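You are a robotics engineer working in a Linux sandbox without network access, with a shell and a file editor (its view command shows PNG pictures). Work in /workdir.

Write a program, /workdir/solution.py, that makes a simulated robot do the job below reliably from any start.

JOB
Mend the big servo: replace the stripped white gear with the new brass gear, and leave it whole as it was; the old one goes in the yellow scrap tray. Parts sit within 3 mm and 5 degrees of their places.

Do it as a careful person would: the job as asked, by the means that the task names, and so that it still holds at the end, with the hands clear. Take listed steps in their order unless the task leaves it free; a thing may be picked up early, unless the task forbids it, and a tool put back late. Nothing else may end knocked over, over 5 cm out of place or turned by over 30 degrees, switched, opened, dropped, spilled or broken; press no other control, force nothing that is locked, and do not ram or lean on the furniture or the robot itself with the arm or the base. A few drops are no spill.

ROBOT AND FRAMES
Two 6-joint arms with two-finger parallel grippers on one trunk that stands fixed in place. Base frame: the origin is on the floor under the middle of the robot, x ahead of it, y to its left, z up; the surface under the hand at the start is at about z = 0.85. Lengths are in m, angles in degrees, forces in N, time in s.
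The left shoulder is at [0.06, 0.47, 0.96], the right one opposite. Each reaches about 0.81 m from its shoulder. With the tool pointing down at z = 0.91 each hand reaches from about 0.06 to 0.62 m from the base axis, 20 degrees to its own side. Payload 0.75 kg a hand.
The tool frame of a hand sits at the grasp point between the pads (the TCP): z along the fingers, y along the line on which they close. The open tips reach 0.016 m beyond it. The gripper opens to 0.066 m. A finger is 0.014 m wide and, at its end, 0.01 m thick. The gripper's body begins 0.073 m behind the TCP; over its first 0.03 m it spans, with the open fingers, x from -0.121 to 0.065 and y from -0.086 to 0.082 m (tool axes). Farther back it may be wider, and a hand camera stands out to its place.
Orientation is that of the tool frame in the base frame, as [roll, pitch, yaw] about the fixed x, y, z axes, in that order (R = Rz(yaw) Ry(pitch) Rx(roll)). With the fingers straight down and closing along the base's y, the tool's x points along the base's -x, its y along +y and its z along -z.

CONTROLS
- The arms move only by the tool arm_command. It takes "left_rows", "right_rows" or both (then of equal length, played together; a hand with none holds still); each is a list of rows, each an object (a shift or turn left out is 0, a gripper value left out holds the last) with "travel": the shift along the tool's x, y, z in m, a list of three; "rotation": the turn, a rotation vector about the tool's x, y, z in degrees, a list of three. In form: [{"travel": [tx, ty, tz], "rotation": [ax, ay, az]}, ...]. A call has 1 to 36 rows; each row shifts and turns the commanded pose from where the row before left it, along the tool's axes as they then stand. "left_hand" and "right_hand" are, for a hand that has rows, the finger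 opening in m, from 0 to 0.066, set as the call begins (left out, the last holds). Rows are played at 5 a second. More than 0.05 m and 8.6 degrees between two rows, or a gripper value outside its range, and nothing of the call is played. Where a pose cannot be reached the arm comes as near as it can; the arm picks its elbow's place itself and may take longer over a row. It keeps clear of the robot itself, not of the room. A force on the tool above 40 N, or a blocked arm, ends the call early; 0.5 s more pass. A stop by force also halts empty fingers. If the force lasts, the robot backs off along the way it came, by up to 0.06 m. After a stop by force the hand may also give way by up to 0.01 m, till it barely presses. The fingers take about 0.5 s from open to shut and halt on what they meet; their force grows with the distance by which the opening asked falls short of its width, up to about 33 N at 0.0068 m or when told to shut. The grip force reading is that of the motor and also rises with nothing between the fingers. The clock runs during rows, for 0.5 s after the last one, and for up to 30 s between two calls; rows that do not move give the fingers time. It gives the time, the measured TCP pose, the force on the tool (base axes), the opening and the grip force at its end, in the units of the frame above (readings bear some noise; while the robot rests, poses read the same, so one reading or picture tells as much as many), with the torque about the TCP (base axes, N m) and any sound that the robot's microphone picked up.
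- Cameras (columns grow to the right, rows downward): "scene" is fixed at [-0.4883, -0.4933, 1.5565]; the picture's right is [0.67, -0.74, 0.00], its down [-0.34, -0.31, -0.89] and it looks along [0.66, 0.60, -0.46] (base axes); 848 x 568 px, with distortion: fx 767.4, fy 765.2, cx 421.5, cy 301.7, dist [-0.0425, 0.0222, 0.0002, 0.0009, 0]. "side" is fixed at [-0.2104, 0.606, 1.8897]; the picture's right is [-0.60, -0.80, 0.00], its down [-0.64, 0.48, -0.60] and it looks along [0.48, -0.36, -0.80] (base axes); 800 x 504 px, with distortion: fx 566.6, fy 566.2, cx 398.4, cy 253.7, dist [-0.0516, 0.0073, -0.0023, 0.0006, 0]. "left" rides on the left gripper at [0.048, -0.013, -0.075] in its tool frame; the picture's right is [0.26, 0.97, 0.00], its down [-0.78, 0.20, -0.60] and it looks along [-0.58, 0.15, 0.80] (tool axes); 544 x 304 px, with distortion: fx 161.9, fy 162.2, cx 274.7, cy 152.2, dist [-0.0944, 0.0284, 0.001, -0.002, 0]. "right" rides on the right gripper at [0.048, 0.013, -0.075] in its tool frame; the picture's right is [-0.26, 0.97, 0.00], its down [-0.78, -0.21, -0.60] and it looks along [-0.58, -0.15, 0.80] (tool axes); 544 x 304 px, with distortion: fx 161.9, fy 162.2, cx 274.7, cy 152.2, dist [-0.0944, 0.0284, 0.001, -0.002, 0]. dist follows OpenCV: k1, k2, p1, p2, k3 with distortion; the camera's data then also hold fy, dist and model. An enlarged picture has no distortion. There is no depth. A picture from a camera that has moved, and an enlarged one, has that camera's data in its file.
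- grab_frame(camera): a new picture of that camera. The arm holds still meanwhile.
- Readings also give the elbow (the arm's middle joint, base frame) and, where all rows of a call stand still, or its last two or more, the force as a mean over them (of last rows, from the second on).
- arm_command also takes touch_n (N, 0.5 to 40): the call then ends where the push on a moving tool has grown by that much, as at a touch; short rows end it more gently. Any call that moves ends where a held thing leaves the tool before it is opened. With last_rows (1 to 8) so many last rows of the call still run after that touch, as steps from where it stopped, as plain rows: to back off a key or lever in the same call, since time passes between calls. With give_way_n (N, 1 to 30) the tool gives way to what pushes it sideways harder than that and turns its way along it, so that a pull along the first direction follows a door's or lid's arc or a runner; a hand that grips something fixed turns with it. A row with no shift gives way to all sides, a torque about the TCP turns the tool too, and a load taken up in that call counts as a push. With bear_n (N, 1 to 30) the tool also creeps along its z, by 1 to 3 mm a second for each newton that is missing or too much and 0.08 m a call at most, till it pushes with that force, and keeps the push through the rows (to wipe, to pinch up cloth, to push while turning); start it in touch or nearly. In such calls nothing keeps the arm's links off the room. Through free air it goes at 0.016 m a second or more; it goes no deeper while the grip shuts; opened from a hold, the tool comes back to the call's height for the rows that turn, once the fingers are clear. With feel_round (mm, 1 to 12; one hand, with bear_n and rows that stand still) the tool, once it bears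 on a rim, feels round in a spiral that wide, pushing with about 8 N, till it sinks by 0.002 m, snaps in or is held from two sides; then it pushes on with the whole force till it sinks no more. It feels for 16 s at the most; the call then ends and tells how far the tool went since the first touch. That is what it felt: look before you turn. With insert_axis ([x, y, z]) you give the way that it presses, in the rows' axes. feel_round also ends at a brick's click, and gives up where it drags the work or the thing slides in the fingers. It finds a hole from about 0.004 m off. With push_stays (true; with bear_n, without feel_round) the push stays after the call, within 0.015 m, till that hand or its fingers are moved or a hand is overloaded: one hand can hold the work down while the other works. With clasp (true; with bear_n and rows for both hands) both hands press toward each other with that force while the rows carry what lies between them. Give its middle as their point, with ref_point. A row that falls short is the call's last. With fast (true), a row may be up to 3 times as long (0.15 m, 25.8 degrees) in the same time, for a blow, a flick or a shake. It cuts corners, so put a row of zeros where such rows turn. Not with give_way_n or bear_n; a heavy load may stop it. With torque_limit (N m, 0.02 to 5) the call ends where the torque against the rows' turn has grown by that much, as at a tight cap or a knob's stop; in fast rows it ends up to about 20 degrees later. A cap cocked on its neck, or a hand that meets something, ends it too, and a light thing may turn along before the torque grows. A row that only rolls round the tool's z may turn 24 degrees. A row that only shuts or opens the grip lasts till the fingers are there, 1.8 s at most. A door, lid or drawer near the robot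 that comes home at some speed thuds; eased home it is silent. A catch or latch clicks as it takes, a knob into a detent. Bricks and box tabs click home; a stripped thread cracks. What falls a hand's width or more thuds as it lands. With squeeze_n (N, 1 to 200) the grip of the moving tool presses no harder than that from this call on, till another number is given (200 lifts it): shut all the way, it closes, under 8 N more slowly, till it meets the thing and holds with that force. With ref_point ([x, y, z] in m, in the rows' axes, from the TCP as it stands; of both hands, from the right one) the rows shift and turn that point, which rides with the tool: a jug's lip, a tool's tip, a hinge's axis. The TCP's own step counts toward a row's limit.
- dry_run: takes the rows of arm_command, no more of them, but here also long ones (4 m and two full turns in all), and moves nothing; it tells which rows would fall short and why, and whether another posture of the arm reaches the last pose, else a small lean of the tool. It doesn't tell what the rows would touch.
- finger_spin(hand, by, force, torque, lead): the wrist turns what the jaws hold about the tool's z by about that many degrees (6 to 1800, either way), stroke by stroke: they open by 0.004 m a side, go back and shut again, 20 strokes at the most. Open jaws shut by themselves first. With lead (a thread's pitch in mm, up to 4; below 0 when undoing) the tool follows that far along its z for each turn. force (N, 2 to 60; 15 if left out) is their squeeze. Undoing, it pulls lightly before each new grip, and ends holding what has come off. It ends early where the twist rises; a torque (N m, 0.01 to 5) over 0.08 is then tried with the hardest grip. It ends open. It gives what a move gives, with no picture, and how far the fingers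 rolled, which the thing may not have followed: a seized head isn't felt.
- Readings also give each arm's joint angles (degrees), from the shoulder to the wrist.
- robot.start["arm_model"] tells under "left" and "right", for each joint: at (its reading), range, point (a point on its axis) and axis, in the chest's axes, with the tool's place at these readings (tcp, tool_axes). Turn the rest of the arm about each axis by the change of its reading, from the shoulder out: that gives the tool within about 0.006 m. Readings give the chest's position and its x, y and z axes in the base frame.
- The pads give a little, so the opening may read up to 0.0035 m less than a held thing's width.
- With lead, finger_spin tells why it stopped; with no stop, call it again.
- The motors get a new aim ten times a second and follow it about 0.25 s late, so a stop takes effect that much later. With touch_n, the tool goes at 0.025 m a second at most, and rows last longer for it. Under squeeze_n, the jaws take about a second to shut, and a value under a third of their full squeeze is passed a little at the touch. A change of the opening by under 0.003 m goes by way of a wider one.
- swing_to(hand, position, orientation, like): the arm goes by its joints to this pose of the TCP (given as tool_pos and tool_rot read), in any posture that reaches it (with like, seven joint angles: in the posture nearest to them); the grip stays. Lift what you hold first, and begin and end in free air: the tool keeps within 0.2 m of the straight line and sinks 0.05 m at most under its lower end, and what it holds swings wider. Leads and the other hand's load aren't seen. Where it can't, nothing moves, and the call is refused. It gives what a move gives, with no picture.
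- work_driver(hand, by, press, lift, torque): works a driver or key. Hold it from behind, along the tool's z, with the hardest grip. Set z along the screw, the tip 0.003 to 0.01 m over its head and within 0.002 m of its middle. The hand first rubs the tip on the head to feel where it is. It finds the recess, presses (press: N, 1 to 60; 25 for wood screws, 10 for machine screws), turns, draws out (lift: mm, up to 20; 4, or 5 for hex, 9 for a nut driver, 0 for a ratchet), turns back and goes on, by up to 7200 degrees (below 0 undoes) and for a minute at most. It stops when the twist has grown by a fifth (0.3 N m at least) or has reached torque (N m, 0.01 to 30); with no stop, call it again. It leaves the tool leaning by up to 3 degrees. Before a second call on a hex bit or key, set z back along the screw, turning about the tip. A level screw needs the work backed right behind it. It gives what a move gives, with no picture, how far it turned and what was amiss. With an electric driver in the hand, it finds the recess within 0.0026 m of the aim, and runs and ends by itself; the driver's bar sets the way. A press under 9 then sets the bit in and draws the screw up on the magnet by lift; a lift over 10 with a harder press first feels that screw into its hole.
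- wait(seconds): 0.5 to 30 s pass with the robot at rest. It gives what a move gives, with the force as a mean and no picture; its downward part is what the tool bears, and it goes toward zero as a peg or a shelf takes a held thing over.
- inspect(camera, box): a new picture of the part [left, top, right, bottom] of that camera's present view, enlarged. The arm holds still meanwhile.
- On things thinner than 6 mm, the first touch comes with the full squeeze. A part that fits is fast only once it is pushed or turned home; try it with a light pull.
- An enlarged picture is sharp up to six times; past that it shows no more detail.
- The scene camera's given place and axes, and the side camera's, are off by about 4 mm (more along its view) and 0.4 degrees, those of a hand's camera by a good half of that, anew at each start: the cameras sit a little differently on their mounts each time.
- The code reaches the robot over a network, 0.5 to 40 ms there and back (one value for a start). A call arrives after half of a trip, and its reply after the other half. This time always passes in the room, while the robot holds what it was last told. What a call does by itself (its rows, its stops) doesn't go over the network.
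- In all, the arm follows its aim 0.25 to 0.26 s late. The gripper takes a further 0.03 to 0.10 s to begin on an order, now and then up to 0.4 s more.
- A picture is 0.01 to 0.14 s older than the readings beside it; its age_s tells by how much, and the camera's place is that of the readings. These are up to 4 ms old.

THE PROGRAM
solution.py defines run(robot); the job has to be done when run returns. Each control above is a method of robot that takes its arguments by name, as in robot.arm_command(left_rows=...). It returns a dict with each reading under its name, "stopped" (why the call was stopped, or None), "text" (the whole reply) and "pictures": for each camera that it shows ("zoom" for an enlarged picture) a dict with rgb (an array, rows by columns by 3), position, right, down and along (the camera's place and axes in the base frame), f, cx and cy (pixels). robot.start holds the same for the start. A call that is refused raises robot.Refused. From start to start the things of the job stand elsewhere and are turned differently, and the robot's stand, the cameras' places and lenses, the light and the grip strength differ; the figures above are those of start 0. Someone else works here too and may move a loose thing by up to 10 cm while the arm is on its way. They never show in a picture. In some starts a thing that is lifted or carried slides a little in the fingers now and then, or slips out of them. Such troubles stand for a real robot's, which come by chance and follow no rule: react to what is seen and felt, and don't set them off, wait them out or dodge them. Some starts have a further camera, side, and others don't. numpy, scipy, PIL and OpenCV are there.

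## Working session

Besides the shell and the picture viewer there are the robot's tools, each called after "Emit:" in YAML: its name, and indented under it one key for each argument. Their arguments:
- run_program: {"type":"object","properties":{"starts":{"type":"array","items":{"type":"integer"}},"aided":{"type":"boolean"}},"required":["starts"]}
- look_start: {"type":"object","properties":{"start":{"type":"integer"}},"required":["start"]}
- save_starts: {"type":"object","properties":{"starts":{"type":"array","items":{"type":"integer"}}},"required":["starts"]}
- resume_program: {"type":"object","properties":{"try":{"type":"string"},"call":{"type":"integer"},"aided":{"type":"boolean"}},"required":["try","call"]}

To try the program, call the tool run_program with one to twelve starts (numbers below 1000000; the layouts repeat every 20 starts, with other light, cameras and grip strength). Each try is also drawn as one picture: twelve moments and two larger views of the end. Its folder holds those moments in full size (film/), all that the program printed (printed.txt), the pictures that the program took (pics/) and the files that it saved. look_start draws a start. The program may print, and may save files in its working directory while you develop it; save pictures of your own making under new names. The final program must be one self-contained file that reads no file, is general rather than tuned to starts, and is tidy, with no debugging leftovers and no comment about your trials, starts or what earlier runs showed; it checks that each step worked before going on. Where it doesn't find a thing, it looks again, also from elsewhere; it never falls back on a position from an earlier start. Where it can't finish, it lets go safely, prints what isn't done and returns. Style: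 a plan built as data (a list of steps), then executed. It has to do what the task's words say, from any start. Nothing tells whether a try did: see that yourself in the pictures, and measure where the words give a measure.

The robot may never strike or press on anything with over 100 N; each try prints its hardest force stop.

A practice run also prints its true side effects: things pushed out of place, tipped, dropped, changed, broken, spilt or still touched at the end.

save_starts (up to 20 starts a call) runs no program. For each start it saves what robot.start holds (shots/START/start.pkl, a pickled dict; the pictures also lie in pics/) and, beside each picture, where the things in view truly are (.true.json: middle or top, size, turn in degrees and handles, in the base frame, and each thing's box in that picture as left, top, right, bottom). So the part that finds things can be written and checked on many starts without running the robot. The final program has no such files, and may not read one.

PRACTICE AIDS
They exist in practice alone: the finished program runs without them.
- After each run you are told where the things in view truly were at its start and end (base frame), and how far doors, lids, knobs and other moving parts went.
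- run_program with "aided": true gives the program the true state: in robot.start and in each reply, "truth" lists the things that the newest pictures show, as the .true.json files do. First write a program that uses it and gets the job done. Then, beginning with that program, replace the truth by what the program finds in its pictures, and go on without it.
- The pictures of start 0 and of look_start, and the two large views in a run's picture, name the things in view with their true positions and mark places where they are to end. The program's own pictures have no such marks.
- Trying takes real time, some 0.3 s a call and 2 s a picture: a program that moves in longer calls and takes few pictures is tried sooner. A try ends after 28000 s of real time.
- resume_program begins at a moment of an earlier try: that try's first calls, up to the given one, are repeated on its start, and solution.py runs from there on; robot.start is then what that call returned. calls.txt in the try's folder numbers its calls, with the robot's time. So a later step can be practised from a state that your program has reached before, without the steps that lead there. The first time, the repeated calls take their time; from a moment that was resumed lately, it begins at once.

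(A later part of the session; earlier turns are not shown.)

```bash
cd /workdir && cat src/f_bench.py src/g_things.py src/h_scene.py src/i_choice.py
```

```text
# ---------------------------------------------------------------- room on the bench

class Bench:
    """A map of the bench top round the servo. Whatever hides its wood is taken to be tall."""

    CELL, SPAN = 5 * MM, 0.4

    def __init__(self, servo):
        self.level = servo[2, 3] + BENCH
        self.corner = servo[:2, 3] - self.SPAN
        steps = np.arange(0, 2 * self.SPAN, self.CELL)
        xs, ys = np.meshgrid(self.corner[0] + steps, self.corner[1] + steps, indexing='ij')
        self.cells = np.stack([xs, ys, np.full_like(xs, self.level)], -1)
        self.wood, self.other = np.zeros((2, *xs.shape), bool)
        self.room = self.bare = np.full(xs.shape, self.SPAN)
        self.front = self.corner[0]

    def note(self, view, known):
        """Adds what a wide picture from the hand shows above the knuckles and beside the known shapes."""
        pixels = view.project(self.cells)
        seen = view.shows(pixels, 2) & (pixels[..., 1] < 0.65 * view.size[1])
        seen &= ~view.pick(view.mask(pieces_of(known), 5), pixels)
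        wood = view.pick(colour_mask(view.rgb, 'wood'), pixels)
        self.wood |= seen & wood
        self.other |= seen & ~wood
        front = int(np.median(np.argmax(self.wood, 0)[self.wood.any(0)]))
        self.front = self.corner[0] + front * self.CELL
        tall = binary_closing(binary_opening(self.other, np.ones((3, 3))), np.ones((7, 7)))
        tall[:front + 3] = False
        self.room = (distance_transform_edt(~tall) - distance_transform_edt(tall)) * self.CELL
        self.bare = distance_transform_edt(self.wood & ~self.other) * self.CELL

    def at(self, layer, points):
        index = np.clip(np.round((points[..., :2] - self.corner) / self.CELL).astype(int), 0, len(layer) - 1)
        return layer[index[..., 0], index[..., 1]]

    def crowding(self, poses, points, known, margin):
        """How badly points that ride with each pose crowd the bench and what stands on it; 0 is at ease."""
        points = carried(poses, points)
        gaps = np.min([shape.gap(T, points).min(1) for shape, T in known if shape.solid], 0)
        return (lack(self.at(self.room, points).min(1), 30 * MM, 4 * MM) + lack(gaps, margin, 0.08 * margin)
                + lack(points[..., 2].min(1) - self.level, 3 * MM, 0.4 * MM))


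# ---------------------------------------------------------------- the loose things

class Thing:
    """Something loose: its model, its colour, and the ways in which it can come to rest.

    It looks the same after a turn by its period, and a fit finds its turn from about `catch` degrees off.
    It is on the 'bench', in the 'hand', in the 'tray', seated on the 'servo', 'askew' on top of it, or 'lost'.
    """

    def __init__(self, name, shapes, colour, period, catch, tilts=(), support=0.7):
        self.name, self.shapes, self.colour, self.support = name, shapes, colour, support
        self.period, self.catch, self.tilts = period, catch, tilts
        self.corners = corners_of(shapes)
        self.middle = (self.corners.min(0) + self.corners.max(0)) / 2
        self.size = np.ptp(self.corners, axis=0).max()
        self.where, self.pose = 'lost', None

    def lowest(self, T):
        return apply(T, self.corners)[:, 2].min()

    def resting(self, rotation, point, level):
        """Its pose when it lies on that level, so turned, with its middle over the point."""
        return pose([*(point - rotation @ self.middle)[:2], level - self.lowest(pose(rotation=rotation))], rotation)

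    def rests(self):
        """The rotations in which it may be found: first the upright ones, then the others."""
        yaw = 0 if self.pose is None else yaw_of(self.pose)
        spins = wrapped(np.arange(0, self.period, 2 * self.catch), self.period)
        return ([turn('z', yaw + spin) for spin in sorted(spins, key=abs)],
                [turn('z', way) @ turn('y', tilt) for tilt in self.tilts
                 for way in range(0, 360, 30 if tilt < 180 else 360)])

    def locate(self, view, T, others, within, turn_sd):
        if self.period > 20:
            return locate(view, self.shapes, T, others, within, turn_sd, 0.8)
        tries = [locate(view, self.shapes, T @ pose(rotation=turn('z', phase)), others, within, turn_sd, 0.0)
                 for phase in np.array([0, 1, -1]) * self.period / 3]
        return max(tries, key=Fit.score)


class Part(Thing):
    """A part of the servo, and how it is best gripped and fitted.

    Its way leads down to its seat, as (shift along the servo, height); its bore engages at the height `entry`.
    """

    def __init__(self, *thing, seat, way, entry, pinch, heading, lean, width, snaps=True, **more):
        super().__init__(*thing, **more)
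        self.seat, self.entry = pose(millimetres(*seat)), entry * MM
        self.way = [millimetres(0, aside, height) for aside, height in way]
        self.pinch, self.heading, self.lean, self.width = millimetres(*pinch), heading, lean, width * MM
        self.snaps, self.in_hand = snaps, None

    def grip(self, heading=0, lean=0):
        """The hand's pose in the part's frame, for a grip that differs by so much from the best one."""
        return pose(self.pinch, grip_rotation(self.heading + heading, self.lean + lean))


def servo_parts():
    as_gear = dict(seat=(*PIN, 0.3), way=[(5, 48), (5, 27), (5, 23), (0, 21.5)], entry=19, snaps=False,
                   pinch=(0, 0, 7), heading=90, lean=20, tilts=(44, 180, 90))
    return (Part('horn', HORN, 'red', 60, 8, tilts=(44, 180, 90),
                 seat=(*SHAFT, 26.5), way=[(0, 21.5), (0, 15), (0, 10.5)], entry=8,
                 pinch=(0, 0, 7), heading=-90, lean=-10, width=30.5),
            Part('cover', COVER, 'black', 360, 10, support=0.65,
                 seat=(0, 0, 0), way=[(25, 48), (0, 44), (0, 22), (0, 14.5)], entry=12,
                 pinch=(0, -12, 12), heading=-90, lean=-10, width=37.4),
            Part('white gear', gear('white'), 'white', 12, 6, support=0.45, width=24.8, **as_gear),
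            Part('brass gear', gear('brass'), 'yellow', 12, 6, support=0.62, width=25.5, **as_gear))


# ---------------------------------------------------------------- knowing what stands where

class Scene:
    """The servo, the loose things and the hand, as the cameras have shown them."""

    def __init__(self, robot):
        self.robot, self.hand = robot, Hand(robot)
        self.servo = self.bench = None
        self.parts = self.horn, self.cover, self.white, self.brass = servo_parts()
        self.tray = Thing('tray', TRAY, 'yellow', 180, 10)
        self.things = {thing.name: thing for thing in (*self.parts, self.tray)}
        self.horn.where = self.cover.where = self.white.where = 'servo'

    @property
    def held(self):
        return next((part for part in self.parts if part.where == 'hand'), None)

    def servo_shapes(self, but=None):
        """The servo as it now stands. Gears only hide things here, as their teeth may point anywhere."""
        seated = [part for part in self.parts if part.where == 'servo' and part is not but]
        shapes = MOUNT + ([] if self.cover in seated else WORKS) + ([] if self.horn in seated else OUTPUT_SHAFT)
        for part in seated:
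            if part.snaps:
                shapes += [shape.moved(part.seat) for shape in part.shapes if shape.name != 'hole']
            elif self.cover not in seated:
                shapes += [Shape(shape.name, shape.placed(part.seat)) for shape in part.shapes if shape.solid]
        return shapes

    def standing_shapes(self, but=None):
        loose = [thing for thing in self.things.values() if thing.where in ('bench', 'askew') and thing is not but]
        return standing(self.servo_shapes(but), self.servo) + [
            pair for thing in loose for pair in standing(thing.shapes, thing.pose)]

    def hand_shapes(self):
        part = self.held
        return self.hand.shapes() + (standing(part.shapes, self.hand.pose @ part.in_hand) if part else [])

    def offset(self, part):
        """Where the held part stands against its seat."""
        return (inverse(self.servo @ part.seat) @ self.hand.pose @ part.in_hand)[:3, 3]

    def note(self, thing, T):
        """Notes a loose thing's pose and what it lies on; on the bench, its height is that of the bench."""
        middle, in_tray = apply(T, thing.middle), False
        if self.tray.where == 'bench' and thing is not self.tray:
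            in_tray = np.all(abs(apply(inverse(self.tray.pose), middle)) < millimetres(37, 47, 35))
        thing.where = 'tray' if in_tray else 'askew' if middle[2] > self.servo[2, 3] - 15 * MM else 'bench'
        thing.pose = shifted(T, UP * (self.bench.level - thing.lowest(T))) if thing.where == 'bench' else T

    def see_servo(self, within, turn_sd):
        """Looks at the servo and corrects the hand's pose by it; False if it was not made out."""
        hand, shapes = self.hand, self.servo_shapes()
        end = np.sign(apply(inverse(self.servo), hand.eye[:3, 3])[1] + 10 * MM)
        corners = apply(self.servo, np.concatenate([box(36, 0, 56 * end, -44), box(19, -30 * end, 0, 0, 30)]))
        view = hand.look(np.concatenate([corners + within, corners - within]), 3)
        for wider in (1, 2.5):
            found = locate(view, shapes, self.servo, self.hand_shapes(), within * wider,
                           np.full(3, turn_sd * wider), 0.8 if turn_sd > 0.5 else 0.0)
            near = apart(found.T, self.servo)[0] < within
            if found.good(0.65 if near else 0.78, 60 if turn_sd > 0.5 else 30):
                hand.correct(found.T, self.servo)
                return True
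        return False

    def need_servo(self, within, turn_sd):
        if not self.see_servo(within, turn_sd):
            raise Trouble('the servo was not made out')

    def see(self, thing, T, within, turn_sd=(3, 3, 5)):
        """The thing's pose if it stands about at T, else None."""
        corners = apply(T, thing.corners)
        view = self.hand.look(np.concatenate([corners + within, corners - within]))
        others = (self.hand.shapes() if thing is self.held else self.hand_shapes()) + self.standing_shapes(thing)
        found = thing.locate(view, T, others, within, turn_sd)
        return found.T if found.good(thing.support) else None

    def see_loose(self, thing, within):
        """Looks at a loose thing again. One that lies on the bench also tells the hand how high it is."""
        T = self.see(thing, thing.pose, within, (2.5, 2.5, 6))
        if T is None:
            thing.where = 'lost'
            raise Trouble(f'the {thing.name} is not where it was last seen')
        self.note(thing, T)
        self.hand.correct(T, thing.pose)

    def see_held(self, part):
        """Notes how the part sits in the fingers; False if it was not made out."""
        if self.hand.arm.opening < EMPTY:
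            raise Trouble(f'the {part.name} has left the fingers')
        for within, turn_sd in ((3 * MM, (3, 3, 5)), (8 * MM, (14, 14, 8))):
            T = self.see(part, self.hand.pose @ part.in_hand, within, turn_sd)
            if T is not None:
                part.in_hand = inverse(self.hand.pose) @ T
                return True
        return False

    def see_height(self, part):
        """Looks at the servo and at the part held just over it, and tells the part's height over its seat."""
        self.need_servo(2 * MM, 0.07)
        if not self.see_held(part):
            raise Trouble(f'the {part.name} was not made out in the fingers')
        return self.offset(part)[2]

    def see_in_tray(self, part):
        tray, wide = self.tray.pose, self.hand.look()
        inside = wide.mask([apply(tray, box(37, -47, 47, 25))]) & ~wide.mask(pieces_of(self.hand.shapes()), 1)
        return bool(wide.patches(colour_mask(wide.rgb, part.colour) & inside, tray[2, 3] + 12 * MM, 10 * MM, 60 * MM))

    def spot_servo(self, camera, level):
        """The servo's pose from one camera, found by its red horn and blue case; None if it is not seen."""
        def guesses(view, horn):
            poses = [pose(horn, turn('z', yaw)) @ pose(-millimetres(*SHAFT, 40)) for yaw in range(0, 360, 10)]
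            masks = [view.mask([apply(T, box(19, -38, 38, 24, -40))]) for T in poses]
            blue = np.array([view.tone('blue')[mask].mean() if mask.any() else -255 for mask in masks])
            peaks = np.flatnonzero((blue >= np.roll(blue, 1)) & (blue >= np.roll(blue, -1)))
            return [(blue[k], poses[k]) for k in sorted(peaks, key=lambda k: -blue[k])[:2]]

        wide, tilt_sd = camera.look(), 2 if camera is self.hand else 0.4
        horns = wide.patches(colour_mask(wide.rgb, 'red'), level - BENCH + 40 * MM, 14 * MM, 45 * MM)
        horns = [horn for horn in horns if horn[0] > 0.1 and length(horn - self.hand.arm.shoulder) < 0.7]
        for horn in sorted(horns, key=lambda horn: -guesses(wide, horn)[0][0])[:4]:
            near = camera.look(horn + lattice((-60, 60), (-60, 60), (0, -85)))
            for _, T in guesses(near, horn):
                found = locate(near, self.servo_shapes(), T, self.hand.shapes(), 8 * MM, (tilt_sd, tilt_sd, 6), 0.7)
                if found.good(0.65, 60):
                    return pose(found.T[:3, 3], turn('z', yaw_of(found.T)))
        return None

    def recognise(self, thing):
        """Looks from where the hand is for patches of the thing's colour, and fits its model to them."""
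        bench, wide = self.bench, self.hand.look()
        others = self.hand_shapes() + self.standing_shapes(thing)
        high = [(shape, T) for shape, T in others if not shape.name.endswith('plate')]
        mask = colour_mask(wide.rgb, thing.colour) & ~wide.mask(pieces_of(high), 1)
        last = (self.servo if thing.pose is None else thing.pose)[:3, 3]
        points = wide.patches(mask, bench.level + thing.middle[2], 0.35 * thing.size, 2.5 * thing.size)
        points = [point for point in points
                  if length(point - last) < bench.SPAN and bench.at(bench.room, point) > -15 * MM]
        for point in sorted(points, key=lambda point: length(point - last))[:3]:
            view = self.hand.look(point + lattice((-1, 1), (-1, 1), (-0.5, 0.5)) * thing.size / MM * 0.8)
            fits = [Fit(pose(point))]
            for rotations in thing.rests():
                tries = [locate(view, thing.shapes, thing.resting(R, point, bench.level), others,
                                0.3 * thing.size, (3, 3, 12), 0.0) for R in rotations]
                fits += [found for found in tries if abs(thing.lowest(found.T) - bench.level) < 20 * MM]
                best = thing.locate(view, max(fits, key=Fit.score).T, others, 3 * MM, (2, 2, 5))
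                if best.good(0.85):
                    break
            if best.good(thing.support):
                self.note(thing, best.T)
                return True
        return thing in self.parts and thing.pose is not None and self.recognise_on_seat(thing)

    def recognise_on_seat(self, part):
        for height in (0, part.entry):
            T = self.see(part, self.servo @ shifted(part.seat, UP * height), 8 * MM, (8, 8, 8))
            if T is not None:
                self.note(part, T)
                return True
        return False


# ---------------------------------------------------------------- choosing the hand's poses

OVER_SERVO = 48 * MM
OVER_BENCH = 35 * MM
HOVER = 45 * MM
SPARE = 16 * MM


def easiest(options, costs, limit=np.inf):
    best = int(np.argmin(costs))
    if costs[best] > limit:
        raise Trouble('there is no room for the hand')
    return options[best]


def lifted(poses, height):
    return np.array([shifted(T, UP * height) for T in poses])


class Planner(Scene):
    """Weighs poses and ways of the hand by the arm's reach and the room that there is."""

    def cost(self, grips, opening, known, margin=8 * MM):
        grips = np.array(grips)
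        return self.hand.stretch(grips) + self.bench.crowding(grips, hand_skin(opening), known, margin)

    def rolling(self, grips):
        return abs(self.hand.arm.roll(grips) - self.hand.arm.roll(self.hand.pose))

    def cost_on_servo(self, part, grips):
        """What these grips, given in the part's frame, would cost at its seat and on the way down to it."""
        seated = self.servo @ part.seat @ np.array(grips)
        return (self.cost(seated, part.width + SPARE, standing(MOUNT, self.servo), 3 * MM)
                + self.hand.stretch(lifted(seated, part.way[0][2])))

    def grip_will_do(self, part):
        """Whether the part can be fitted as it now sits in the fingers."""
        grip = inverse(part.in_hand)
        best, now = self.cost_on_servo(part, [part.grip(), grip])
        return (now < best + 100 and abs(tilt_of(grip) - tilt_of(part.grip())) < 25
                and length(grip[:3, 3] - part.pinch) < 8 * MM and abs(self.hand.arm.opening - part.width) < 3 * MM
                and apart(grip, part.grip())[1] < 60)

    def choose_grip(self, part):
        """A grip, in the part's frame, that suits both where it lies and its seat."""
        options = list(product(range(-180, 180, 180 if part is self.cover else 6), (0, -10, 10, -20, 20, 30, 40)))
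        headings, leans = np.array(options).T
        spins = part.period * np.round(headings / part.period)
        grips = part.pose @ np.array([part.grip(*option) for option in options])
        costs = (self.cost(grips, part.width + SPARE, self.standing_shapes(part))
                 + self.hand.stretch(lifted(grips, HOVER)) + self.rolling(grips) / 40 + (grips[:, 2, 1] / 0.04) ** 2
                 + abs(leans) / 2 + abs(headings - spins) / 2 + 30 * (part is self.horn) * (spins != 0))
        if part is not self.white:
            costs += np.minimum(self.cost_on_servo(part, list(map(part.grip, headings - spins, leans))), 100)
        heading, lean, spin = easiest(list(zip(headings, leans, spins)), costs, 600)
        part.pose = part.pose @ pose(rotation=turn('z', spin))
        return part.grip(heading - spin, lean)

    def choose_spot(self, part):
        """A bare place beside the servo where the held part can stand and be gripped again."""
        bench, known, opening = self.bench, self.standing_shapes(), part.width + SPARE
        yaw = yaw_of(self.hand.pose @ part.in_hand)
        options = np.array(list(product(range(-85, 100, 10), range(-130, 60, 10), range(-90, 91, 30))))
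        spots = np.array([pose(apply(self.servo, millimetres(x, y, 0)) + UP * BENCH, turn('z', yaw + spin))
                          for x, y, spin in options])
        rim = np.concatenate([disc(0, y, 22, 10, corners=8) for y in ((-22, 0, 22) if part is self.cover else (0,))])
        bare = bench.at(bench.bare, carried(spots, rim)).min(1)
        options, spots, bare = options[bare > 0], spots[bare > 0], bare[bare > 0]
        if not len(spots):
            raise Trouble('there is no bare place on the bench')
        grips = spots @ inverse(part.in_hand)
        costs = (self.cost(grips, opening, known) + self.hand.stretch(lifted(grips, OVER_SERVO - BENCH))
                 + bench.crowding(spots, rim, known, 10 * MM) + self.rolling(grips) / 8 + np.hypot(*options.T[:2]) / 20
                 + lack(bare, 20 * MM, 4 * MM) + lack(spots[:, 0, 3] - bench.front, 80 * MM, 10 * MM))
        if part is self.cover:
            costs += self.cost(spots @ part.grip(), opening, known) / 2
        for thing in self.things.values():
            if thing.where == 'bench':
                costs += lack(np.linalg.norm(spots[:, :3, 3] - thing.pose[:3, 3], axis=1), 100 * MM, 6 * MM)
        return easiest(spots, costs, 800)

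    def choose_drop(self, part):
        """A pose of the hand in which the held part is just over the tray's floor."""
        tray, inward = self.tray.pose, self.hand.arm.bearing(self.tray.pose) + 180
        points = apply(part.in_hand, part.corners[::7])
        options = list(product((0, -10, 10), (0, -15, 15), (7, 12, 17), (0, -25, 25), range(20, 70, 10)))
        grips = []
        for x, y, height, heading, lean in options:
            R = grip_rotation(inward + heading, lean)
            middle = apply(tray, millimetres(x, y, 0)) - R @ points.mean(0)
            grips.append(pose([*middle[:2], tray[2, 3] + TRAY_FLOOR + height * MM - (points @ R[2]).min()], R))
        grips, known = np.array(grips), self.standing_shapes(self.tray) + standing(TRAY_WALLS, tray)
        costs = self.cost(grips, part.width + 10 * MM, known) + self.bench.crowding(grips, points, known, 10 * MM)
        costs += self.hand.stretch(lifted(grips, HOVER))
        costs += [np.hypot(x, y) / 4 + height + abs(heading) / 10 + lean / 4 for x, y, height, heading, lean in options]
        return easiest(grips, costs, 600)

    def choose_lookout(self, point):
        """A pose from which the hand's camera sees the bench round that point over the fingertips."""
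        options = list(product(range(105, 256, 15), (10, 20, 30, 40), (0.31, 0.27)))
        eye = apply(inverse(self.hand.pose), self.hand.eye[:3, 3])
        grips = [pose([*point[:2], self.bench.level] - R @ (eye + distance * turn('y', -18)[:, 2]), R)
                 for heading, lean, distance in options for R in [grip_rotation(heading, lean)]]
        costs = self.cost(grips, WIDE_OPEN, self.standing_shapes(), 40 * MM)
        costs += [abs(heading - 180) / 15 + lean / 5 + (0.31 - distance) / 0.01 for heading, lean, distance in options]
        return easiest(grips, costs)

    def choose_route(self, goal, opening):
        """The least crowded of some ways to a pose: direct or raised, turning on the way, at an end or drawn in."""
        hand, part, points = self.hand, self.held, hand_skin(opening)
        if part:
            points = np.concatenate([points, apply(part.in_hand, part.corners[::max(len(part.corners) // 30, 1)])])

        def raised(G):
            return shifted(G, UP * max(self.servo[2, 3] + OVER_SERVO - apply(G, points)[:, 2].min(), 0))

        routes, known = [], self.standing_shapes()
        for start, end in product((hand.pose, raised(hand.pose)), (goal, raised(goal))):
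            here, there = start[:3, 3], end[:3, 3]
            for place in (None, here, there, here + (-0.07, 0, 0.02), here + (-0.14, 0, 0.02)):
                middle = [] if place is None else [pose(place, start[:3, :3]), pose(place, end[:3, :3])]
                stops = [hand.pose, start, *middle, end, goal]
                legs = [hand.arm.course(A, B) for A, B in zip(stops, stops[1:]) if not np.allclose(A, B)]
                routes.append(np.array([G for leg in legs for G in leg] or [goal]))
        return easiest(routes, [(hand.stretch(route) + self.bench.crowding(route, points, known, 14 * MM) + 1).sum()
                                for route in routes])
```

```bash
cd /workdir && cat src/j_job.py; cat devtools.py off.py vis.py tr.sh sec.sh ed.py
```

```text
# ---------------------------------------------------------------- the job

LOOKOUTS = [(0, 110), (70, 0), (0, -30)]
NUDGES = [(0, 0), (0, 0), (0.9, 0), (-0.9, 0), (0, 0.9), (0, -0.9)]
ATTEMPTS = 10


class Job(Planner):
    """The moves of the job."""

    def travel(self, goal, opening=None):
        """Takes the hand to a pose in free air."""
        hand = self.hand
        route = self.choose_route(goal, max(opening or 0, hand.arm.opening))
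        hand.follow(route, **({} if opening is None else {'left_hand': opening}))
        distance, angle = apart(goal, hand.pose)
        if distance > 30 * MM or angle > 10:
            raise Trouble('the hand did not get where it should')

    def rise(self, by, step=0.02):
        self.hand.move(shifted(self.hand.pose, UP * by), step)

    def look_over(self, point):
        self.travel(self.choose_lookout(point), None if self.held else WIDE_OPEN)
        self.see_servo(10 * MM, 2.0)

    def find(self, thing):
        """Finds a loose thing: from here, from over its last place, and then from all round."""
        if self.recognise(thing):
            return
        last = (self.servo if thing.pose is None else thing.pose)[:3, 3]
        for point in [last, *(last + 0.1 * toward(way) for way in (0, 90, 180, 270)),
                      *(self.servo[:3, 3] + 0.13 * toward(way) for way in range(0, 360, 60))]:
            self.look_over(point)
            if self.recognise(thing):
                return
        raise Trouble(f'the {thing.name} was not found')

    def hover_over(self, part):
        """Brings the open hand over a part, and returns the grip for it."""
        if part.where == 'servo':
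            part.pose = self.servo @ part.seat
            self.travel(shifted(part.pose @ part.grip(), UP * HOVER), part.width + SPARE)
            self.need_servo(10 * MM, 2.0)
            return part.grip()
        for looks in range(4):
            grip = self.choose_grip(part)
            goal = shifted(part.pose @ grip, UP * HOVER)
            if looks and apart(goal, self.hand.pose)[1] < 15:
                return grip
            self.travel(goal, part.width + SPARE)
            self.see_servo(8 * MM, 2.0)
            self.see_loose(part, 10 * MM)
        raise Trouble(f'no grip was found for the {part.name}')

    def take(self, part):
        """Grips a part where it sits or lies, and lifts it clear."""
        hand, grip = self.hand, self.hover_over(part)
        hand.reach(shifted(part.pose @ grip, UP * 15 * MM), 1.5 * MM)
        for within, closely in ((4 * MM, 0.7 * MM), (2 * MM, 1.0 * MM)):
            if part.where == 'servo':
                self.need_servo(within, 0.3)
            else:
                self.see_loose(part, within)
            hand.reach(part.pose @ grip, closely, 6)
        hand.open_to(0, 4)
        if abs(hand.arm.opening - part.width) > 4 * MM:
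            hand.open_to(part.width + SPARE)
            raise Trouble(f'the fingers missed the {part.name}')
        part.where, part.in_hand = 'hand', inverse(hand.pose) @ part.pose
        self.see_held(part)
        self.lift(part)
        self.see_held(part)

    def lift(self, part):
        """Draws the held part clear: along its way in small steps if it is over its seat, else straight up."""
        hand, G, offset = self.hand, self.hand.pose, self.offset(part)
        if length(offset[:2]) < 10 * MM and offset[2] < part.way[0][2] - 5 * MM:
            for by in np.arange(3 * MM, part.way[-1][2] + 2 * MM - offset[2], 3 * MM):
                hand.move(shifted(G, UP * by), learn=0.4)
            for point in part.way[-2::-1]:
                if point[2] > self.offset(part)[2]:
                    hand.move(shifted(G, self.servo[:3, :3] @ (point - offset)), step=0.01)
        else:
            lowest = part.lowest(G @ part.in_hand)
            floor = self.servo[2, 3] + 20 * MM if length(offset[:2]) < 45 * MM else self.bench.level
            if lowest < floor + OVER_BENCH - 5 * MM:
                self.rise(floor + OVER_BENCH - lowest, 0.01)

    def let_go(self, part, where, spare=SPARE):
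        """Eases the push, opens the fingers and draws them up."""
        hand = self.hand
        part.where, part.pose = where, hand.pose @ part.in_hand
        hand.follow([hand.pose], learn=0)
        hand.open_to(part.width + spare)
        self.rise(15 * MM, 5 * MM)
        self.rise(25 * MM)

    def set_down(self, part):
        """Stands the held part on the bench."""
        spot = self.choose_spot(part)
        self.travel(shifted(spot, UP * OVER_BENCH) @ inverse(part.in_hand))
        self.see_servo(6 * MM, 2.0)
        self.see_held(part)
        G = spot @ inverse(part.in_hand)
        self.hand.reach(shifted(G, UP * 10 * MM), 1.5 * MM)
        self.hand.move(shifted(G, -UP * 3 * MM), step=4 * MM, learn=0)
        self.let_go(part, 'bench')
        self.see_loose(part, 6 * MM)

    def scrap(self, part):
        """Lays the held part in the tray."""
        hand, tray = self.hand, self.tray
        if tray.where == 'lost':
            self.find(tray)
        self.travel(shifted(self.choose_drop(part), UP * (HOVER + 15 * MM)))
        self.see_held(part)
        self.see_loose(tray, 15 * MM)
        G = self.choose_drop(part)
        hand.reach(shifted(G, UP * 25 * MM), 3 * MM)
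        hand.move(shifted(G, UP * 8 * MM), step=6 * MM)
        hand.move(G, step=4 * MM)
        self.let_go(part, 'lost', 10 * MM)
        if not self.see_in_tray(part):
            raise Trouble(f'the {part.name} was not seen in the tray')
        part.where = 'tray'

    def over_seat(self, part, point):
        """The hand's pose when the held part stands upright at that point over its seat."""
        return self.servo @ shifted(part.seat, point) @ inverse(part.in_hand)

    def put_on(self, part):
        """Lowers the held part onto its seat by sight, and presses it home."""
        self.travel(self.over_seat(part, part.way[0]))
        self.need_servo(8 * MM, 2.0)
        if not (self.see_held(part) and self.grip_will_do(part)):
            print(f'The {part.name} sits badly in the fingers; setting it down for a new grip.')
            self.set_down(part)
            return
        for point in part.way[1:-1]:
            self.hand.reach(self.over_seat(part, point), 1.0 * MM)
            self.see_height(part)
        if not any(self.engage(part, millimetres(*nudge, 0)) for nudge in NUDGES):
            raise Trouble(f'the {part.name} did not go onto its pin')
        self.press_home(part)
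        self.let_go(part, 'askew')
        self.see_servo(3 * MM, 0.3)
        self.see_loose(part, 3 * MM)
        distance, angle = apart(part.pose, self.servo @ part.seat)
        if distance > 2.5 * MM or tilt_of(part.pose) > 4 or (part.snaps and angle > 5):
            raise Trouble(f'the {part.name} does not sit right')
        part.where = 'servo'

    def engage(self, part, nudge):
        """Lowers the held part over the tip of its pin or shaft; False if it comes to stand on the tip."""
        hand, top = self.hand, part.way[-1] + nudge
        hand.reach(self.over_seat(part, top), 0.4 * MM, 8)
        self.see_height(part)
        hand.reach(self.over_seat(part, top), 0.5 * MM, 8)
        height, stuck, sag = self.offset(part)[2], 0, hand.arm.sag.copy()
        while height > part.entry - 4 * MM and stuck < 3:
            hand.move(self.over_seat(part, nudge + UP * (height - 2 * MM)), learn=0.5)
            before, height = height, self.see_height(part)
            stuck = stuck + 1 if height > before - 0.4 * MM else 0
        if stuck:
            hand.arm.sag = sag
        return not stuck

    def press_home(self, part):
        """Pushes the engaged part straight down till it snaps in or, if it is a gear, lies on its seat."""
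        hand, G, height = self.hand, self.hand.pose, self.offset(part)[2]
        hand.arm.heard.clear()
        for depth in np.arange(3 * MM, height + 15 * MM, 2.5 * MM):
            hand.move(shifted(G, -UP * depth), learn=0)
            if any('snap' in sound for sound in hand.arm.heard):
                return
            if not part.snaps and depth > height + MM and self.see_height(part) < 1.0 * MM:
                return
        raise Trouble(f'the {part.name} did not go down onto its seat')

    def get_clear(self):
        """Draws the hand up from whatever it was at, and notes a part that has left the fingers."""
        hand, part = self.hand, self.held
        if part and hand.arm.opening < EMPTY:
            part.where, part.pose = 'lost', hand.pose @ part.in_hand
        if self.held:
            self.lift(part)
            return
        near = length(hand.pose[:2, 3] - self.servo[:2, 3]) < 60 * MM
        lacking = (self.servo[2, 3] if near else self.bench.level) + HOVER - hand.pose[2, 3]
        if lacking > 5 * MM:
            self.rise(lacking, 0.01)

    def give_up(self):
        """Puts down what the hand holds, and takes the hand away."""
        if self.servo is None:
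            return
        for move in (self.get_clear, lambda: self.held and self.set_down(self.held), self.withdraw):
            try:
                move()
            except Trouble as trouble:
                print(f'Also, {trouble}.')

    # ---- the steps of the plan

    def find_servo(self):
        """Takes the arms out of the cameras' way, and looks for the servo with each camera."""
        hand, other = self.hand, Arm(self.robot, 'right')
        other.follow(other.course(other.tool, pose(other.shoulder + [0.24, 0, 0.2], other.tool[:3, :3])))
        self.rise(max(1.14 - hand.pose[2, 3], 0))
        cameras = [Camera(self.robot, name) for name in ('side', 'scene') if name in self.robot.start['pictures']]
        for x, y in [hand.pose[:2, 3], (0.2, 0.25), (0.2, 0.1), (0.3, 0.1), (0.2, -0.05)]:
            hand.move(pose([x, y, 1.14], hand.pose[:3, :3]))
            for camera in cameras + [hand]:
                self.servo = self.spot_servo(camera, 0.85)
                if self.servo is not None:
                    self.bench = Bench(self.servo)
                    return
        raise Trouble('the servo was not found')

    def survey(self):
        """Measures the fingers, maps the bench, and finds the tray and the new gear."""
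        hand, finger_views, bench_views = self.hand, [], []
        for x, y in LOOKOUTS:
            self.look_over(self.servo[:3, 3] + millimetres(x, y, 0))
            bench_views.append(hand.look())
            finger_views.append(hand.look_at_fingers())
        hand.calibrate(finger_views)
        for view in bench_views:
            self.bench.note(view, hand.shapes(view.place) + self.standing_shapes())
        self.find(self.tray)
        self.find(self.brass)

    def shift(self, name, destination):
        """Takes a part to the bench, the tray or its seat on the servo."""
        part = self.things[name]
        deliver = {'bench': self.set_down, 'tray': self.scrap, 'servo': self.put_on}[destination]
        for _ in range(ATTEMPTS):
            try:
                self.get_clear()
                if part.where == 'lost':
                    self.find(part)
                if part.where not in (destination, 'hand'):
                    self.take(part)
                if part.where == 'hand':
                    deliver(part)
            except Trouble as trouble:
                print(f'Trying again: {trouble}.')
            if part.where == destination:
                return
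        raise Trouble(f'the {name} could not be brought to the {destination}')

    def withdraw(self):
        self.travel(self.choose_lookout(self.servo[:3, 3]))


PLAN = [
    ('find the servo', Job.find_servo, ()),
    ('look over the bench', Job.survey, ()),
    ('take the horn off', Job.shift, ('horn', 'bench')),
    ('take the cover off', Job.shift, ('cover', 'bench')),
    ('put the white gear in the scrap tray', Job.shift, ('white gear', 'tray')),
    ('fit the brass gear', Job.shift, ('brass gear', 'servo')),
    ('put the cover back', Job.shift, ('cover', 'servo')),
    ('put the horn back', Job.shift, ('horn', 'servo')),
    ('take the hand away', Job.withdraw, ()),
]


def run(robot):
    job = Job(robot)
    for number, (_, step, arguments) in enumerate(PLAN):
        try:
            step(job, *arguments)
        except (Trouble, robot.Refused) as trouble:
            print(f'Stopped: {trouble}. Not done: {"; ".join(text for text, _, _ in PLAN[number:])}.')
            job.give_up()
            return
    print('The servo is mended.')


import pickle as _pickle, functools as _ft, traceback as _tb
np.set_printoptions(precision=1,suppress=True,linewidth=200,sign=' ',floatmode='fixed')
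_n=[0]; _log=open("log.txt","a"); _J=[None]; _depth=[0]
def desc(T): return f"{T[:3,3]*1000} {np.degrees(to_rotvec(T[:3,:3]))}"
def say(*a): print(' '*_depth[0],*a,file=_log,flush=True)
def rel(T): return inverse(_J[0].servo)@T if _J[0].servo is not None else T
def hdesc(G):
    G=rel(G); h=np.degrees(np.arctan2(G[0,1],-G[1,1])); return f"{G[:3,3]*1000} h{h:.0f} l{np.degrees(np.arctan2(G[2,0],-G[2,2])):.0f}"
_locate=locate; _views=[None,0]
def locate(view,shapes,T,others,within,turn_sd=(5,5,5),enough=0.9):
    found=_locate(view,shapes,T,others,within,np.array(turn_sd),enough); _n[0]+=1
    pack=lambda s:(s.name,s.pieces,s.tone,s.weight); tag=shapes[0].name if shapes[0].name!='wheel' else shapes[0].tone
    if tag=='block': tag='servo'
    rgb=None if _views[0] is view else cv2.imencode('.png',view.rgb.astype(np.uint8))[1]; _views[0]=view
    with open('fits.pkl','ab') as f:
        _pickle.dump(dict(n=_n[0],tag=tag,png=rgb,f=view.f,centre=view.centre,place=view.place,shapes=[pack(s) for s in shapes],prior=T,others=[(pack(s),U) for s,U in others],T=found.T,support=found.support,count=found.count,shares=found.shares,within=within,turn_sd=turn_sd),f)
    say(f'#{_n[0]} {tag} {found.support:.2f} n{found.count} e{found.error:.2f} d',desc(inverse(T)@found.T),'' if tag=='servo' else 'at '+desc(rel(found.T)))
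    return found
_easiest=easiest
def easiest(options,costs,limit=np.inf):
    say(f'easiest {np.min(costs):.0f} #{np.argmin(costs)}/{len(costs)}'); return _easiest(options,costs,limit)
def _wrap(name):
    f=getattr(Job,name)
    @_ft.wraps(f)
    def g(self,*a,**k):
        _J[0]=self; arm=self.hand.arm
        say(f'> {name}',*[getattr(x,'name',hdesc(x) if getattr(x,'shape',0)==(4,4) else x) for x in a],f"t={arm.reply['t']:.0f}"); _depth[0]+=1
        try: r=f(self,*a,**k)
        except Trouble as e: say('TROUBLE',e); raise
        finally: _depth[0]-=1
        if getattr(r,'shape',0)==(4,4): say('=',hdesc(r) if name=='choose_drop' else desc(r if name=='choose_grip' else rel(r)))
        return r
    setattr(Job,name,g)
for _m in 'spot_servo recognise find choose_grip choose_spot choose_drop travel look_over take lift let_go set_down scrap put_on engage press_home give_up turn_over find_servo survey shift withdraw'.split():
    if hasattr(Job,_m): _wrap(_m)
PLAN=[(t,getattr(Job,s.__name__),a) for t,s,a in PLAN]
_held=Job.see_held
def _sh(self,part):
    try: return _held(self,part)
    finally: say('@held',part.name,f'w{self.hand.arm.opening*1000:.1f}','grip',desc(inverse(part.grip())@inverse(part.in_hand)),'off',desc(inverse(self.servo@part.seat)@self.hand.pose@part.in_hand),'F',self.hand.arm.reply['left_wrist_force'])
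Job.see_held=_sh
_push=Arm.push
def _st(self,sag):
    r=_push(self,sag)
    if r>10: say(f'push {r:.1f}')
    return r
Arm.push=_st
_follow=Arm.follow
def _fo(self,poses,learn=0.6,**k):
    z0=self.tool[2,3]
    _follow(self,poses,learn,**k)
    if self.side=='left': say('~ miss',(self.tool[:3,3]-poses[-1][:3,3])*1000,f'dz{(poses[-1][2,3]-z0)*1000:.0f} sag',np.degrees(self.sag),'w',self.ways,'F',self.reply['left_wrist_force'])
Arm.follow=_fo
_note=Arm.note
def _nt(self,reply):
    for line in reply['text'].split('\n'):
        if line.startswith('heard'): say('HEARD',line)
    if reply.get('stopped'): say('STOPPED',reply['stopped'])
    return _note(self,reply)
Arm.note=_nt
_seen={}
def _truth(reply):
    for t in reply.get('truth') or []:
        if 'centre' not in t: continue
        c=np.array(t['centre']); key=(c,t.get('tilt',0))
        if t['name']=='black gear cover' and 'origin' not in _seen: _seen['origin']=c-[0,0,.012]
        held=_J[0] and _J[0].held and _J[0].held.name in t['name']
        old=_seen.get(t['name'])
        if not held and 'origin' in _seen and (old is None or length(old[0]-c)>.0015 or abs(old[1]-key[1])>4):
            _seen[t['name']]=key; say('TRUE',t['name'],(c-_seen['origin'])*1000,'yaw',t.get('yaw'),'tilt',t.get('tilt'))
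class _Robot:
    def __init__(s,r): s.r=r; _truth(r.start)
    def __getattr__(s,k): return getattr(s.r,k)
    def inspect(s,**k):
        reply=s.r.inspect(**k); _truth(reply); return reply
_run=run
def run(robot):
    try: _run(_Robot(robot))
    except Exception: say(_tb.format_exc()); print(_tb.format_exc()[-600:])
    if _J[0] is not None and _J[0].bench is not None: _pickle.dump(dict(bench=_J[0].bench.__dict__,servo=_J[0].servo),open('bench.pkl','wb'))
from vis import *
class R:
    def __init__(s,n): s.start=pickle.load(open(f'/workdir/shots/{n%20}/start.pkl','rb'))
def job_of(run,n):
    J=Job(R(n)); d=pickle.load(open(f'/workdir/runs/{run}/bench.pkl','rb')); J.servo=d['servo']; J.bench=Bench(J.servo); J.bench.__dict__.update(d['bench']); return J
def put(J,thing,x,y,yaw=0,tilt=0):
    thing.where='bench'; thing.pose=thing.resting(turn('z',yaw)@turn('y',tilt),apply(J.servo,millimetres(x,y,0)),J.bench.level)
def bench_im(J,k=5):
    b=J.bench; im=np.zeros((*b.wood.shape,3),np.uint8); im[b.wood]=(150,120,70); im[b.other]=(90,90,160); im[b.room<0]=(220,60,60)
    im=cv2.resize(im,None,fx=k,fy=k,interpolation=0)
    P=lambda p:np.round(((p[...,:2]-b.corner)/b.CELL+.5)[...,::-1]*k).astype(np.int32)
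    for s,T in J.standing_shapes():
        cv2.polylines(im,[cv2.convexHull(P(np.concatenate(s.placed(T))))],True,(255,255,255))
    return im,P
import pickle,glob,json,sys,os
for f in sorted(glob.glob('/workdir/src/*.py')): exec(open(f).read())
from mont import mont
np.set_printoptions(precision=2,suppress=True,linewidth=200,sign=' ',floatmode='fixed')
def desc(T): return f"{T[:3,3]*1000} {np.degrees(to_rotvec(T[:3,:3]))}"
def truth(n):
    T={}
    for f in glob.glob(f'/workdir/shots/{n%20}/pics/*.true.json'): T.update({t['name']:t for t in json.load(open(f))['things']})
    return T
def fits(run):
    out=[]
    with open(sorted(glob.glob(f'/workdir/runs/{run}/fits.pkl'))[-1],'rb') as f:
        while True:
            try: d=pickle.load(f)
            except EOFError: return {d['n']:d for d in out}
            if 'png' in d: d['rgb']=out[-1]['rgb'] if d['png'] is None else cv2.imdecode(d['png'],1)
            d['view']=View(dict(rgb=d['rgb'],f=d['f'],cx=d['centre'][0],cy=d['centre'][1]),d['place']); out.append(d)
def unpack(d):
    known={s.name:s.seen_where for s in MOUNT+WORKS+fingers(.05)}
    return [Shape(*s,known.get(s[0])) for s in d['shapes']],[(Shape(*s),U) for s,U in d['others']]
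def draw(view,shapes,T,others=(),k=2,im=None,label=''):
    if im is None: im=cv2.resize(view.rgb.astype(np.uint8),None,fx=k,fy=k,interpolation=cv2.INTER_CUBIC)
    P=lambda p:tuple(np.round(((p+.5)*k-.5)*16).astype(int))
    for s in shapes:
        if s.tone: continue
        h=cv2.convexHull(np.clip(view.project(np.concatenate(s.placed(T))),-3000,3000).astype(np.float32))[:,0]
        if s.name!='case':
            for a,b in zip(h,np.roll(h,-1,0)): cv2.line(im,P(a),P(b),(255,0,255),1,cv2.LINE_AA,4)
    for o in outlines([view],shapes,T,others):
        o.search(2)
        for p,f,t in zip(o.pixels,o.found,o.trust):
            cv2.circle(im,P(p),20,(0,255,0) if t>.2 and length(p-f)<1.2 else (255,255,0),-1,cv2.LINE_AA,4)
    cv2.putText(im,label,(8,30),0,1,(0,255,255),2)
    return im
def show(run,ns,cols=3,w=600):
    F=fits(run); ims=[]
    for n in ns:
        d=F[n]; sh,ot=unpack(d); ims.append(draw(d['view'],sh,d['T'],ot,label=f"{n} {d['tag']} {d['support']:.2f}"))
    mont('/workdir/v/a.png',ims,cols,w)
def bundle(items,build,P,free,iters=(5,3,2,2),verbose=True):
    """items: dict(view,T,key,block); build(P,key)->shapes. joint fit of poses and dims"""
    for reach in iters:
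        A=np.zeros((len(free),len(free)));b=np.zeros(len(free));tot=[];cache={}
        for it in items:
            if it['key'] not in cache: cache[it['key']]=build(P,it['key']),[build({**P,k:P[k]+.02},it['key']) for k in free]
            sh,alts=cache[it['key']]; bl=it.get('block',())
            it['fit']=F=fit([it['view']],sh,it['T'],bl,reaches=(reach,),turn_sd=it.get('turn_sd',(5,5,5)),shift_sd=it.get('shift_sd',.01),prior=it.get('prior')); it['T']=T=F.T; v=it['view']
            Js=[];gs=[];ws=[]
            for o in outlines([v],sh,T,bl):
                o.search(reach); i=[s is o.shape for s in sh].index(True)
                V=np.concatenate(o.shape.pieces); px=v.project(apply(T,o.points))
                cols=[];segs=[];off=0
                for pc in o.shape.pieces:
                    h=cv2.convexHull(v.project(apply(T,pc)).astype(np.float32),returnPoints=False)[:,0]+off; off+=len(pc)
                    segs.append(np.stack([h,np.roll(h,-1)],1))
                segs=np.concatenate(segs); a=V[segs[:,0]];d=V[segs[:,1]]-a
                t=np.clip(np.einsum('psk,sk->ps',o.points[:,None]-a,d)/((d*d).sum(1)+1e-18),0,1)
                j=np.argmin(np.linalg.norm(o.points[:,None]-a-t[...,None]*d,axis=-1),1); t=t[np.arange(len(j)),j][:,None]
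                for al in alts:
                    D=np.concatenate(al[i].pieces)-V; dp=D[segs[j,0]]*(1-t)+D[segs[j,1]]*t
                    cols.append(((v.project(apply(T,o.points+dp))-px)*o.normals).sum(1)/.02)
                for e in np.eye(6)*1e-5:
                    T2=pose(T[:3,3]+e[:3],from_rotvec(e[3:])@T[:3,:3]); cols.append(((v.project(apply(T2,o.points))-px)*o.normals).sum(1)/1e-5)
                g=((o.found-px)*o.normals).sum(1); Js.append(np.array(cols).T); gs.append(g); ws.append(o.trust*o.shape.weight/(1+(g/(reach*.4))**2)**2)
            if not Js: continue
            J=np.concatenate(Js);g=np.concatenate(gs);w=np.concatenate(ws); n=len(free)
            H=J.T@(J*w[:,None]); r=J.T@(w*g); K=np.r_[[1/it.get('shift_sd',.03)**2]*3,1/np.radians(it.get('turn_sd',(5,5,5)))**2]; Hpp=H[n:,n:]+np.diag(K)
            if it.get('prior') is not None: U=it['prior']; r[n:]-=K*np.r_[T[:3,3]-U[:3,3],to_rotvec(T[:3,:3]@U[:3,:3].T)]
            A+=H[:n,:n]-H[:n,n:]@np.linalg.solve(Hpp,H[n:,:n]); b+=r[:n]-H[:n,n:]@np.linalg.solve(Hpp,r[n:]); tot.append((F.support,F.error))
        d=np.linalg.solve(A+np.eye(len(free))*.5,b)
        for k,x in zip(free,d): P[k]+=x
        if verbose: print(reach,np.mean(tot,0),{k:round(float(P[k]),2) for k in free})
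    return P
#!/bin/sh
# usage: tr.sh RUNDIR [before] [after] [nth]
n=$(grep -n TROUBLE runs/$1/log.txt | awk -F: '{if($1>p+1)print $1; p=$1}' | sed -n "${4:-1}p"); b=${2:-10}; a=${3:-0}
s=$((n-b)); [ $s -lt 1 ] && s=1
echo "== $1"; sed -n "${s},$((n+a))p" runs/$1/log.txt | sed 's/^ *//; s/  */ /g; s/\[ /[/g' | cut -c1-150
#!/bin/sh
# usage: sec.sh RUNDIR PATTERN NLINES [nth] [exclude-regex]
n=$(grep -n "$2" runs/$1/log.txt | sed -n "${4:-1}p" | cut -d: -f1)
echo "== $1"; tail -n +$n runs/$1/log.txt | grep -Ev "${5:-^$}" | head -$3 | sed 's/^ *//; s/  */ /g; s/\[ /[/g; s/@held//' | cut -c1-140
import os; os.chdir('/workdir')
def sub(f,a,b):
    f=f if '.' in f else [f'src/{n}' for n in sorted(os.listdir('src')) if n.startswith(f)][0]
    s=open(f).read(); assert s.count(a)==1,(f,s.count(a),a); open(f,'w').write(s.replace(a,b))
def cut(f,a,b,new):
    f=f if '.' in f else [f'src/{n}' for n in sorted(os.listdir('src')) if n.startswith(f)][0]
    s=open(f).read(); i=s.index(a); j=s.index(b,i+1) if b else len(s); open(f,'w').write(s[:i]+new+s[j:])
```

```bash
cd /workdir && ls runs | tail -20; ./tr.sh 026_start110 12 70 | grep -v '~ miss'
```

```text
024_start13
024_start2
024_start26
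024_start34
025_start22
025_start33
025_start43
025_start54
026_start100
026_start101
026_start104
026_start105
026_start107
026_start108
026_start109
026_start110
026_start111
026_start112
026_start115
026_start116
== 026_start110
> choose_grip brass gear t=149
easiest 0 #266/420
= [0.0 0.0 7.0] [116.4 116.4 -20.5]
> travel [74.5 -155.9 2.0] h134 l-20 0.0415 t=149
easiest 6 #0/20
TRUE new brass gear [81.0 -232.0 -42.0] yaw 37.0 tilt 0
#52 servo 0.00 n0 e9.00 d [0.0 0.0 0.0] [0.0 0.0 0.0] 
#53 servo 0.00 n0 e9.00 d [0.0 0.0 0.0] [0.0 0.0 0.0] 
#54 brass 0.03 n9 e0.56 d [-2.2 -1.1 5.0] [0.2 0.8 2.5] at [73.6 -158.2 -45.0] [-0.1 0.8 46.1]
#55 brass 0.04 n10 e0.62 d [5.1 0.8 -1.5] [-0.1 0.1 -1.5] at [77.3 -151.6 -51.5] [-0.1 0.1 46.1]
#56 brass 0.04 n10 e0.53 d [-0.7 -5.2 -1.6] [0.2 -0.1 -5.0] at [77.2 -160.4 -51.6] [0.3 -0.1 34.6]
TROUBLE the brass gear is not where it was last seen
> find brass gear t=152
> recognise brass gear t=152
#57 brass 0.74 n51 e0.31 d [5.3 -2.4 2.0] [0.6 -1.1 -0.6] at [78.7 -230.5 -48.0] [1.0 -0.8 43.0]
#58 brass 0.82 n55 e0.46 d [0.1 -0.0 -0.2] [0.4 -0.6 1.0] at [78.8 -230.5 -48.3] [1.5 -1.2 44.0]
#59 brass 0.83 n53 e0.51 d [0.0 -0.1 -0.2] [0.0 -0.5 -3.3] at [78.8 -230.5 -48.2] [1.2 -1.2 43.7]
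#60 brass 0.79 n54 e0.42 d [-0.2 -0.5 -0.6] [0.1 0.0 4.2] at [78.9 -231.0 -48.6] [1.0 -0.7 43.2]
#61 brass 0.35 n28 e0.55 d [5.8 -2.3 -3.3] [1.7 -0.8 0.3] at [69.5 -234.8 -52.2] [1.7 43.2 -0.3]
#62 brass 0.41 n26 e0.73 d [4.7 -8.4 -3.5] [-2.8 -0.1 4.1] at [73.4 -242.0 -51.6] [-12.6 42.7 33.6]
#63 brass 0.39 n34 e0.58 d [-2.2 -1.5 3.9] [1.7 -0.1 -1.8] at [72.3 -237.0 -41.5] [-22.1 40.0 54.7]
#64 brass 0.39 n31 e0.59 d [-3.2 -4.8 -0.1] [1.3 -0.3 -1.2] at [78.0 -240.4 -43.7] [-33.5 34.6 83.7]
#65 brass 0.59 n48 e0.55 d [-3.9 -5.2 3.3] [0.2 -1.2 6.6] at [80.8 -235.1 -40.7] [-43.7 29.0 119.6]
#66 brass 0.49 n37 e0.51 d [-7.3 -4.9 1.8] [1.2 1.5 -0.1] at [84.0 -232.9 -39.5] [-58.1 17.1 139.4]
#67 brass 0.53 n40 e0.66 d [-10.0 -5.2 2.0] [3.6 1.7 0.4] at [84.5 -227.2 -37.5] [-69.5 5.3 165.1]
#68 brass 0.39 n28 e0.55 d [-6.6 1.2 -3.4] [-2.1 -1.1 1.8] at [84.7 -227.1 -43.7] [54.3 16.4 -138.4]
#69 brass 0.34 n25 e0.52 d [-6.5 4.2 -2.1] [6.5 -0.8 -5.7] at [82.6 -224.4 -42.8] [48.4 22.4 -120.8]
#70 brass 0.39 n39 e0.53 d [2.7 7.1 -3.8] [-0.3 1.0 0.4] at [80.3 -226.1 -50.4] [35.0 35.2 -84.3]
#71 brass 0.25 n35 e0.47 d [4.7 4.7 -6.2] [-2.0 -1.5 1.8] at [74.0 -224.5 -53.6] [21.0 39.0 -54.5]
#72 brass 0.23 n33 e0.57 d [-4.6 -2.0 -4.7] [-3.8 -1.7 3.4] at [61.7 -228.1 -46.0] [8.7 41.7 -23.8]
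#73 brass 0.89 n71 e0.44 d [-4.5 3.2 -11.0] [-0.6 -1.1 -9.0] at [77.7 -229.3 -23.0] [-14.4 178.3 1.0]
#74 brass 0.40 n25 e0.48 d [-0.4 -2.1 1.1] [-10.9 0.3 -0.1] at [66.3 -234.6 -35.7] [-8.8 90.0 8.6]
#75 brass 0.58 n45 e0.57 d [-5.4 0.8 1.2] [-8.3 -1.9 0.8] at [67.0 -235.2 -30.7] [-29.0 84.7 31.0]
#76 brass 0.49 n37 e0.63 d [-6.0 -2.2 2.2] [-10.7 -0.5 1.0] at [72.2 -238.5 -30.1] [-54.1 77.4 55.8]
#77 brass 0.57 n46 e0.59 d [-9.5 -3.9 7.4] [-11.6 -2.2 -3.7] at [77.2 -233.0 -26.6] [-77.8 59.0 76.0]
#78 brass 0.76 n62 e0.59 d [-7.5 -5.0 2.8] [7.3 -1.8 2.8] at [80.1 -234.4 -28.7] [-83.5 58.5 88.7]
#79 brass 0.32 n35 e0.59 d [-3.2 -9.9 0.6] [-3.3 -0.4 -2.4] at [84.6 -227.5 -32.9] [-111.8 23.9 111.4]
#80 brass 0.25 n27 e0.61 d [-0.5 -0.1 -3.3] [-0.9 -1.1 -0.7] at [84.5 -232.3 -35.6] [125.9 2.0 -128.3]
#81 brass 0.38 n42 e0.59 d [-3.6 2.4 -0.8] [1.9 1.6 0.6] at [82.0 -230.1 -32.5] [113.1 27.9 -109.7]
#82 brass 0.48 n37 e0.59 d [-3.8 -0.6 -8.5] [-12.1 0.9 -1.0] at [80.9 -217.8 -32.3] [82.6 61.4 -82.2]
#83 brass 0.46 n28 e0.60 d [2.9 5.5 -2.6] [-3.6 0.3 -2.0] at [78.7 -221.8 -39.1] [65.8 72.7 -67.9]
#84 brass 0.48 n30 e0.53 d [4.4 4.2 0.8] [-1.8 0.2 2.0] at [73.2 -224.1 -40.5] [46.7 80.7 -43.6]
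#85 brass 0.43 n24 e0.55 d [5.6 3.7 3.5] [15.7 -0.2 0.3] at [71.2 -227.0 -41.7] [35.8 84.6 -35.4]
#86 brass 0.91 n71 e0.44 d [0.2 0.9 -0.9] [0.0 -0.0 -0.3] at [77.4 -228.4 -22.0] [-14.9 178.3 1.0]
#87 brass 0.88 n70 e0.46 d [0.2 0.6 -0.6] [0.1 -0.1 -4.2] at [77.5 -228.7 -22.4] [-14.7 178.2 0.8]
#88 brass 0.89 n70 e0.47 d [0.1 0.3 -0.3] [0.1 -0.3 3.7] at [77.5 -229.0 -22.7] [-14.8 178.0 0.9]
> take brass gear t=152
> choose_grip brass gear t=152
easiest 216794 #251/420
TROUBLE there is no room for the hand
TROUBLE there is no room for the hand
> take brass gear t=152
> choose_grip brass gear t=152
easiest 216794 #251/420
TROUBLE there is no room for the hand
TROUBLE there is no room for the hand
> take brass gear t=152
> choose_grip brass gear t=152
easiest 216794 #251/420
TROUBLE there is no room for the hand
TROUBLE there is no room for the hand
> take brass gear t=152
> choose_grip brass gear t=152
easiest 216794 #251/420
TROUBLE there is no room for the hand
TROUBLE there is no room for the hand
> take brass gear t=152
> choose_grip brass gear t=152
easiest 216794 #251/420
TROUBLE there is no room for the hand
TROUBLE there is no room for the hand
> take brass gear t=152
> choose_grip brass gear t=152
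easiest 216794 #251/420
TROUBLE there is no room for the hand
TROUBLE there is no room for the hand
> take brass gear t=152
> choose_grip brass gear t=152
easiest 216794 #251/420
TROUBLE there is no room for the hand
TROUBLE there is no room for the hand
> take brass gear t=152
```

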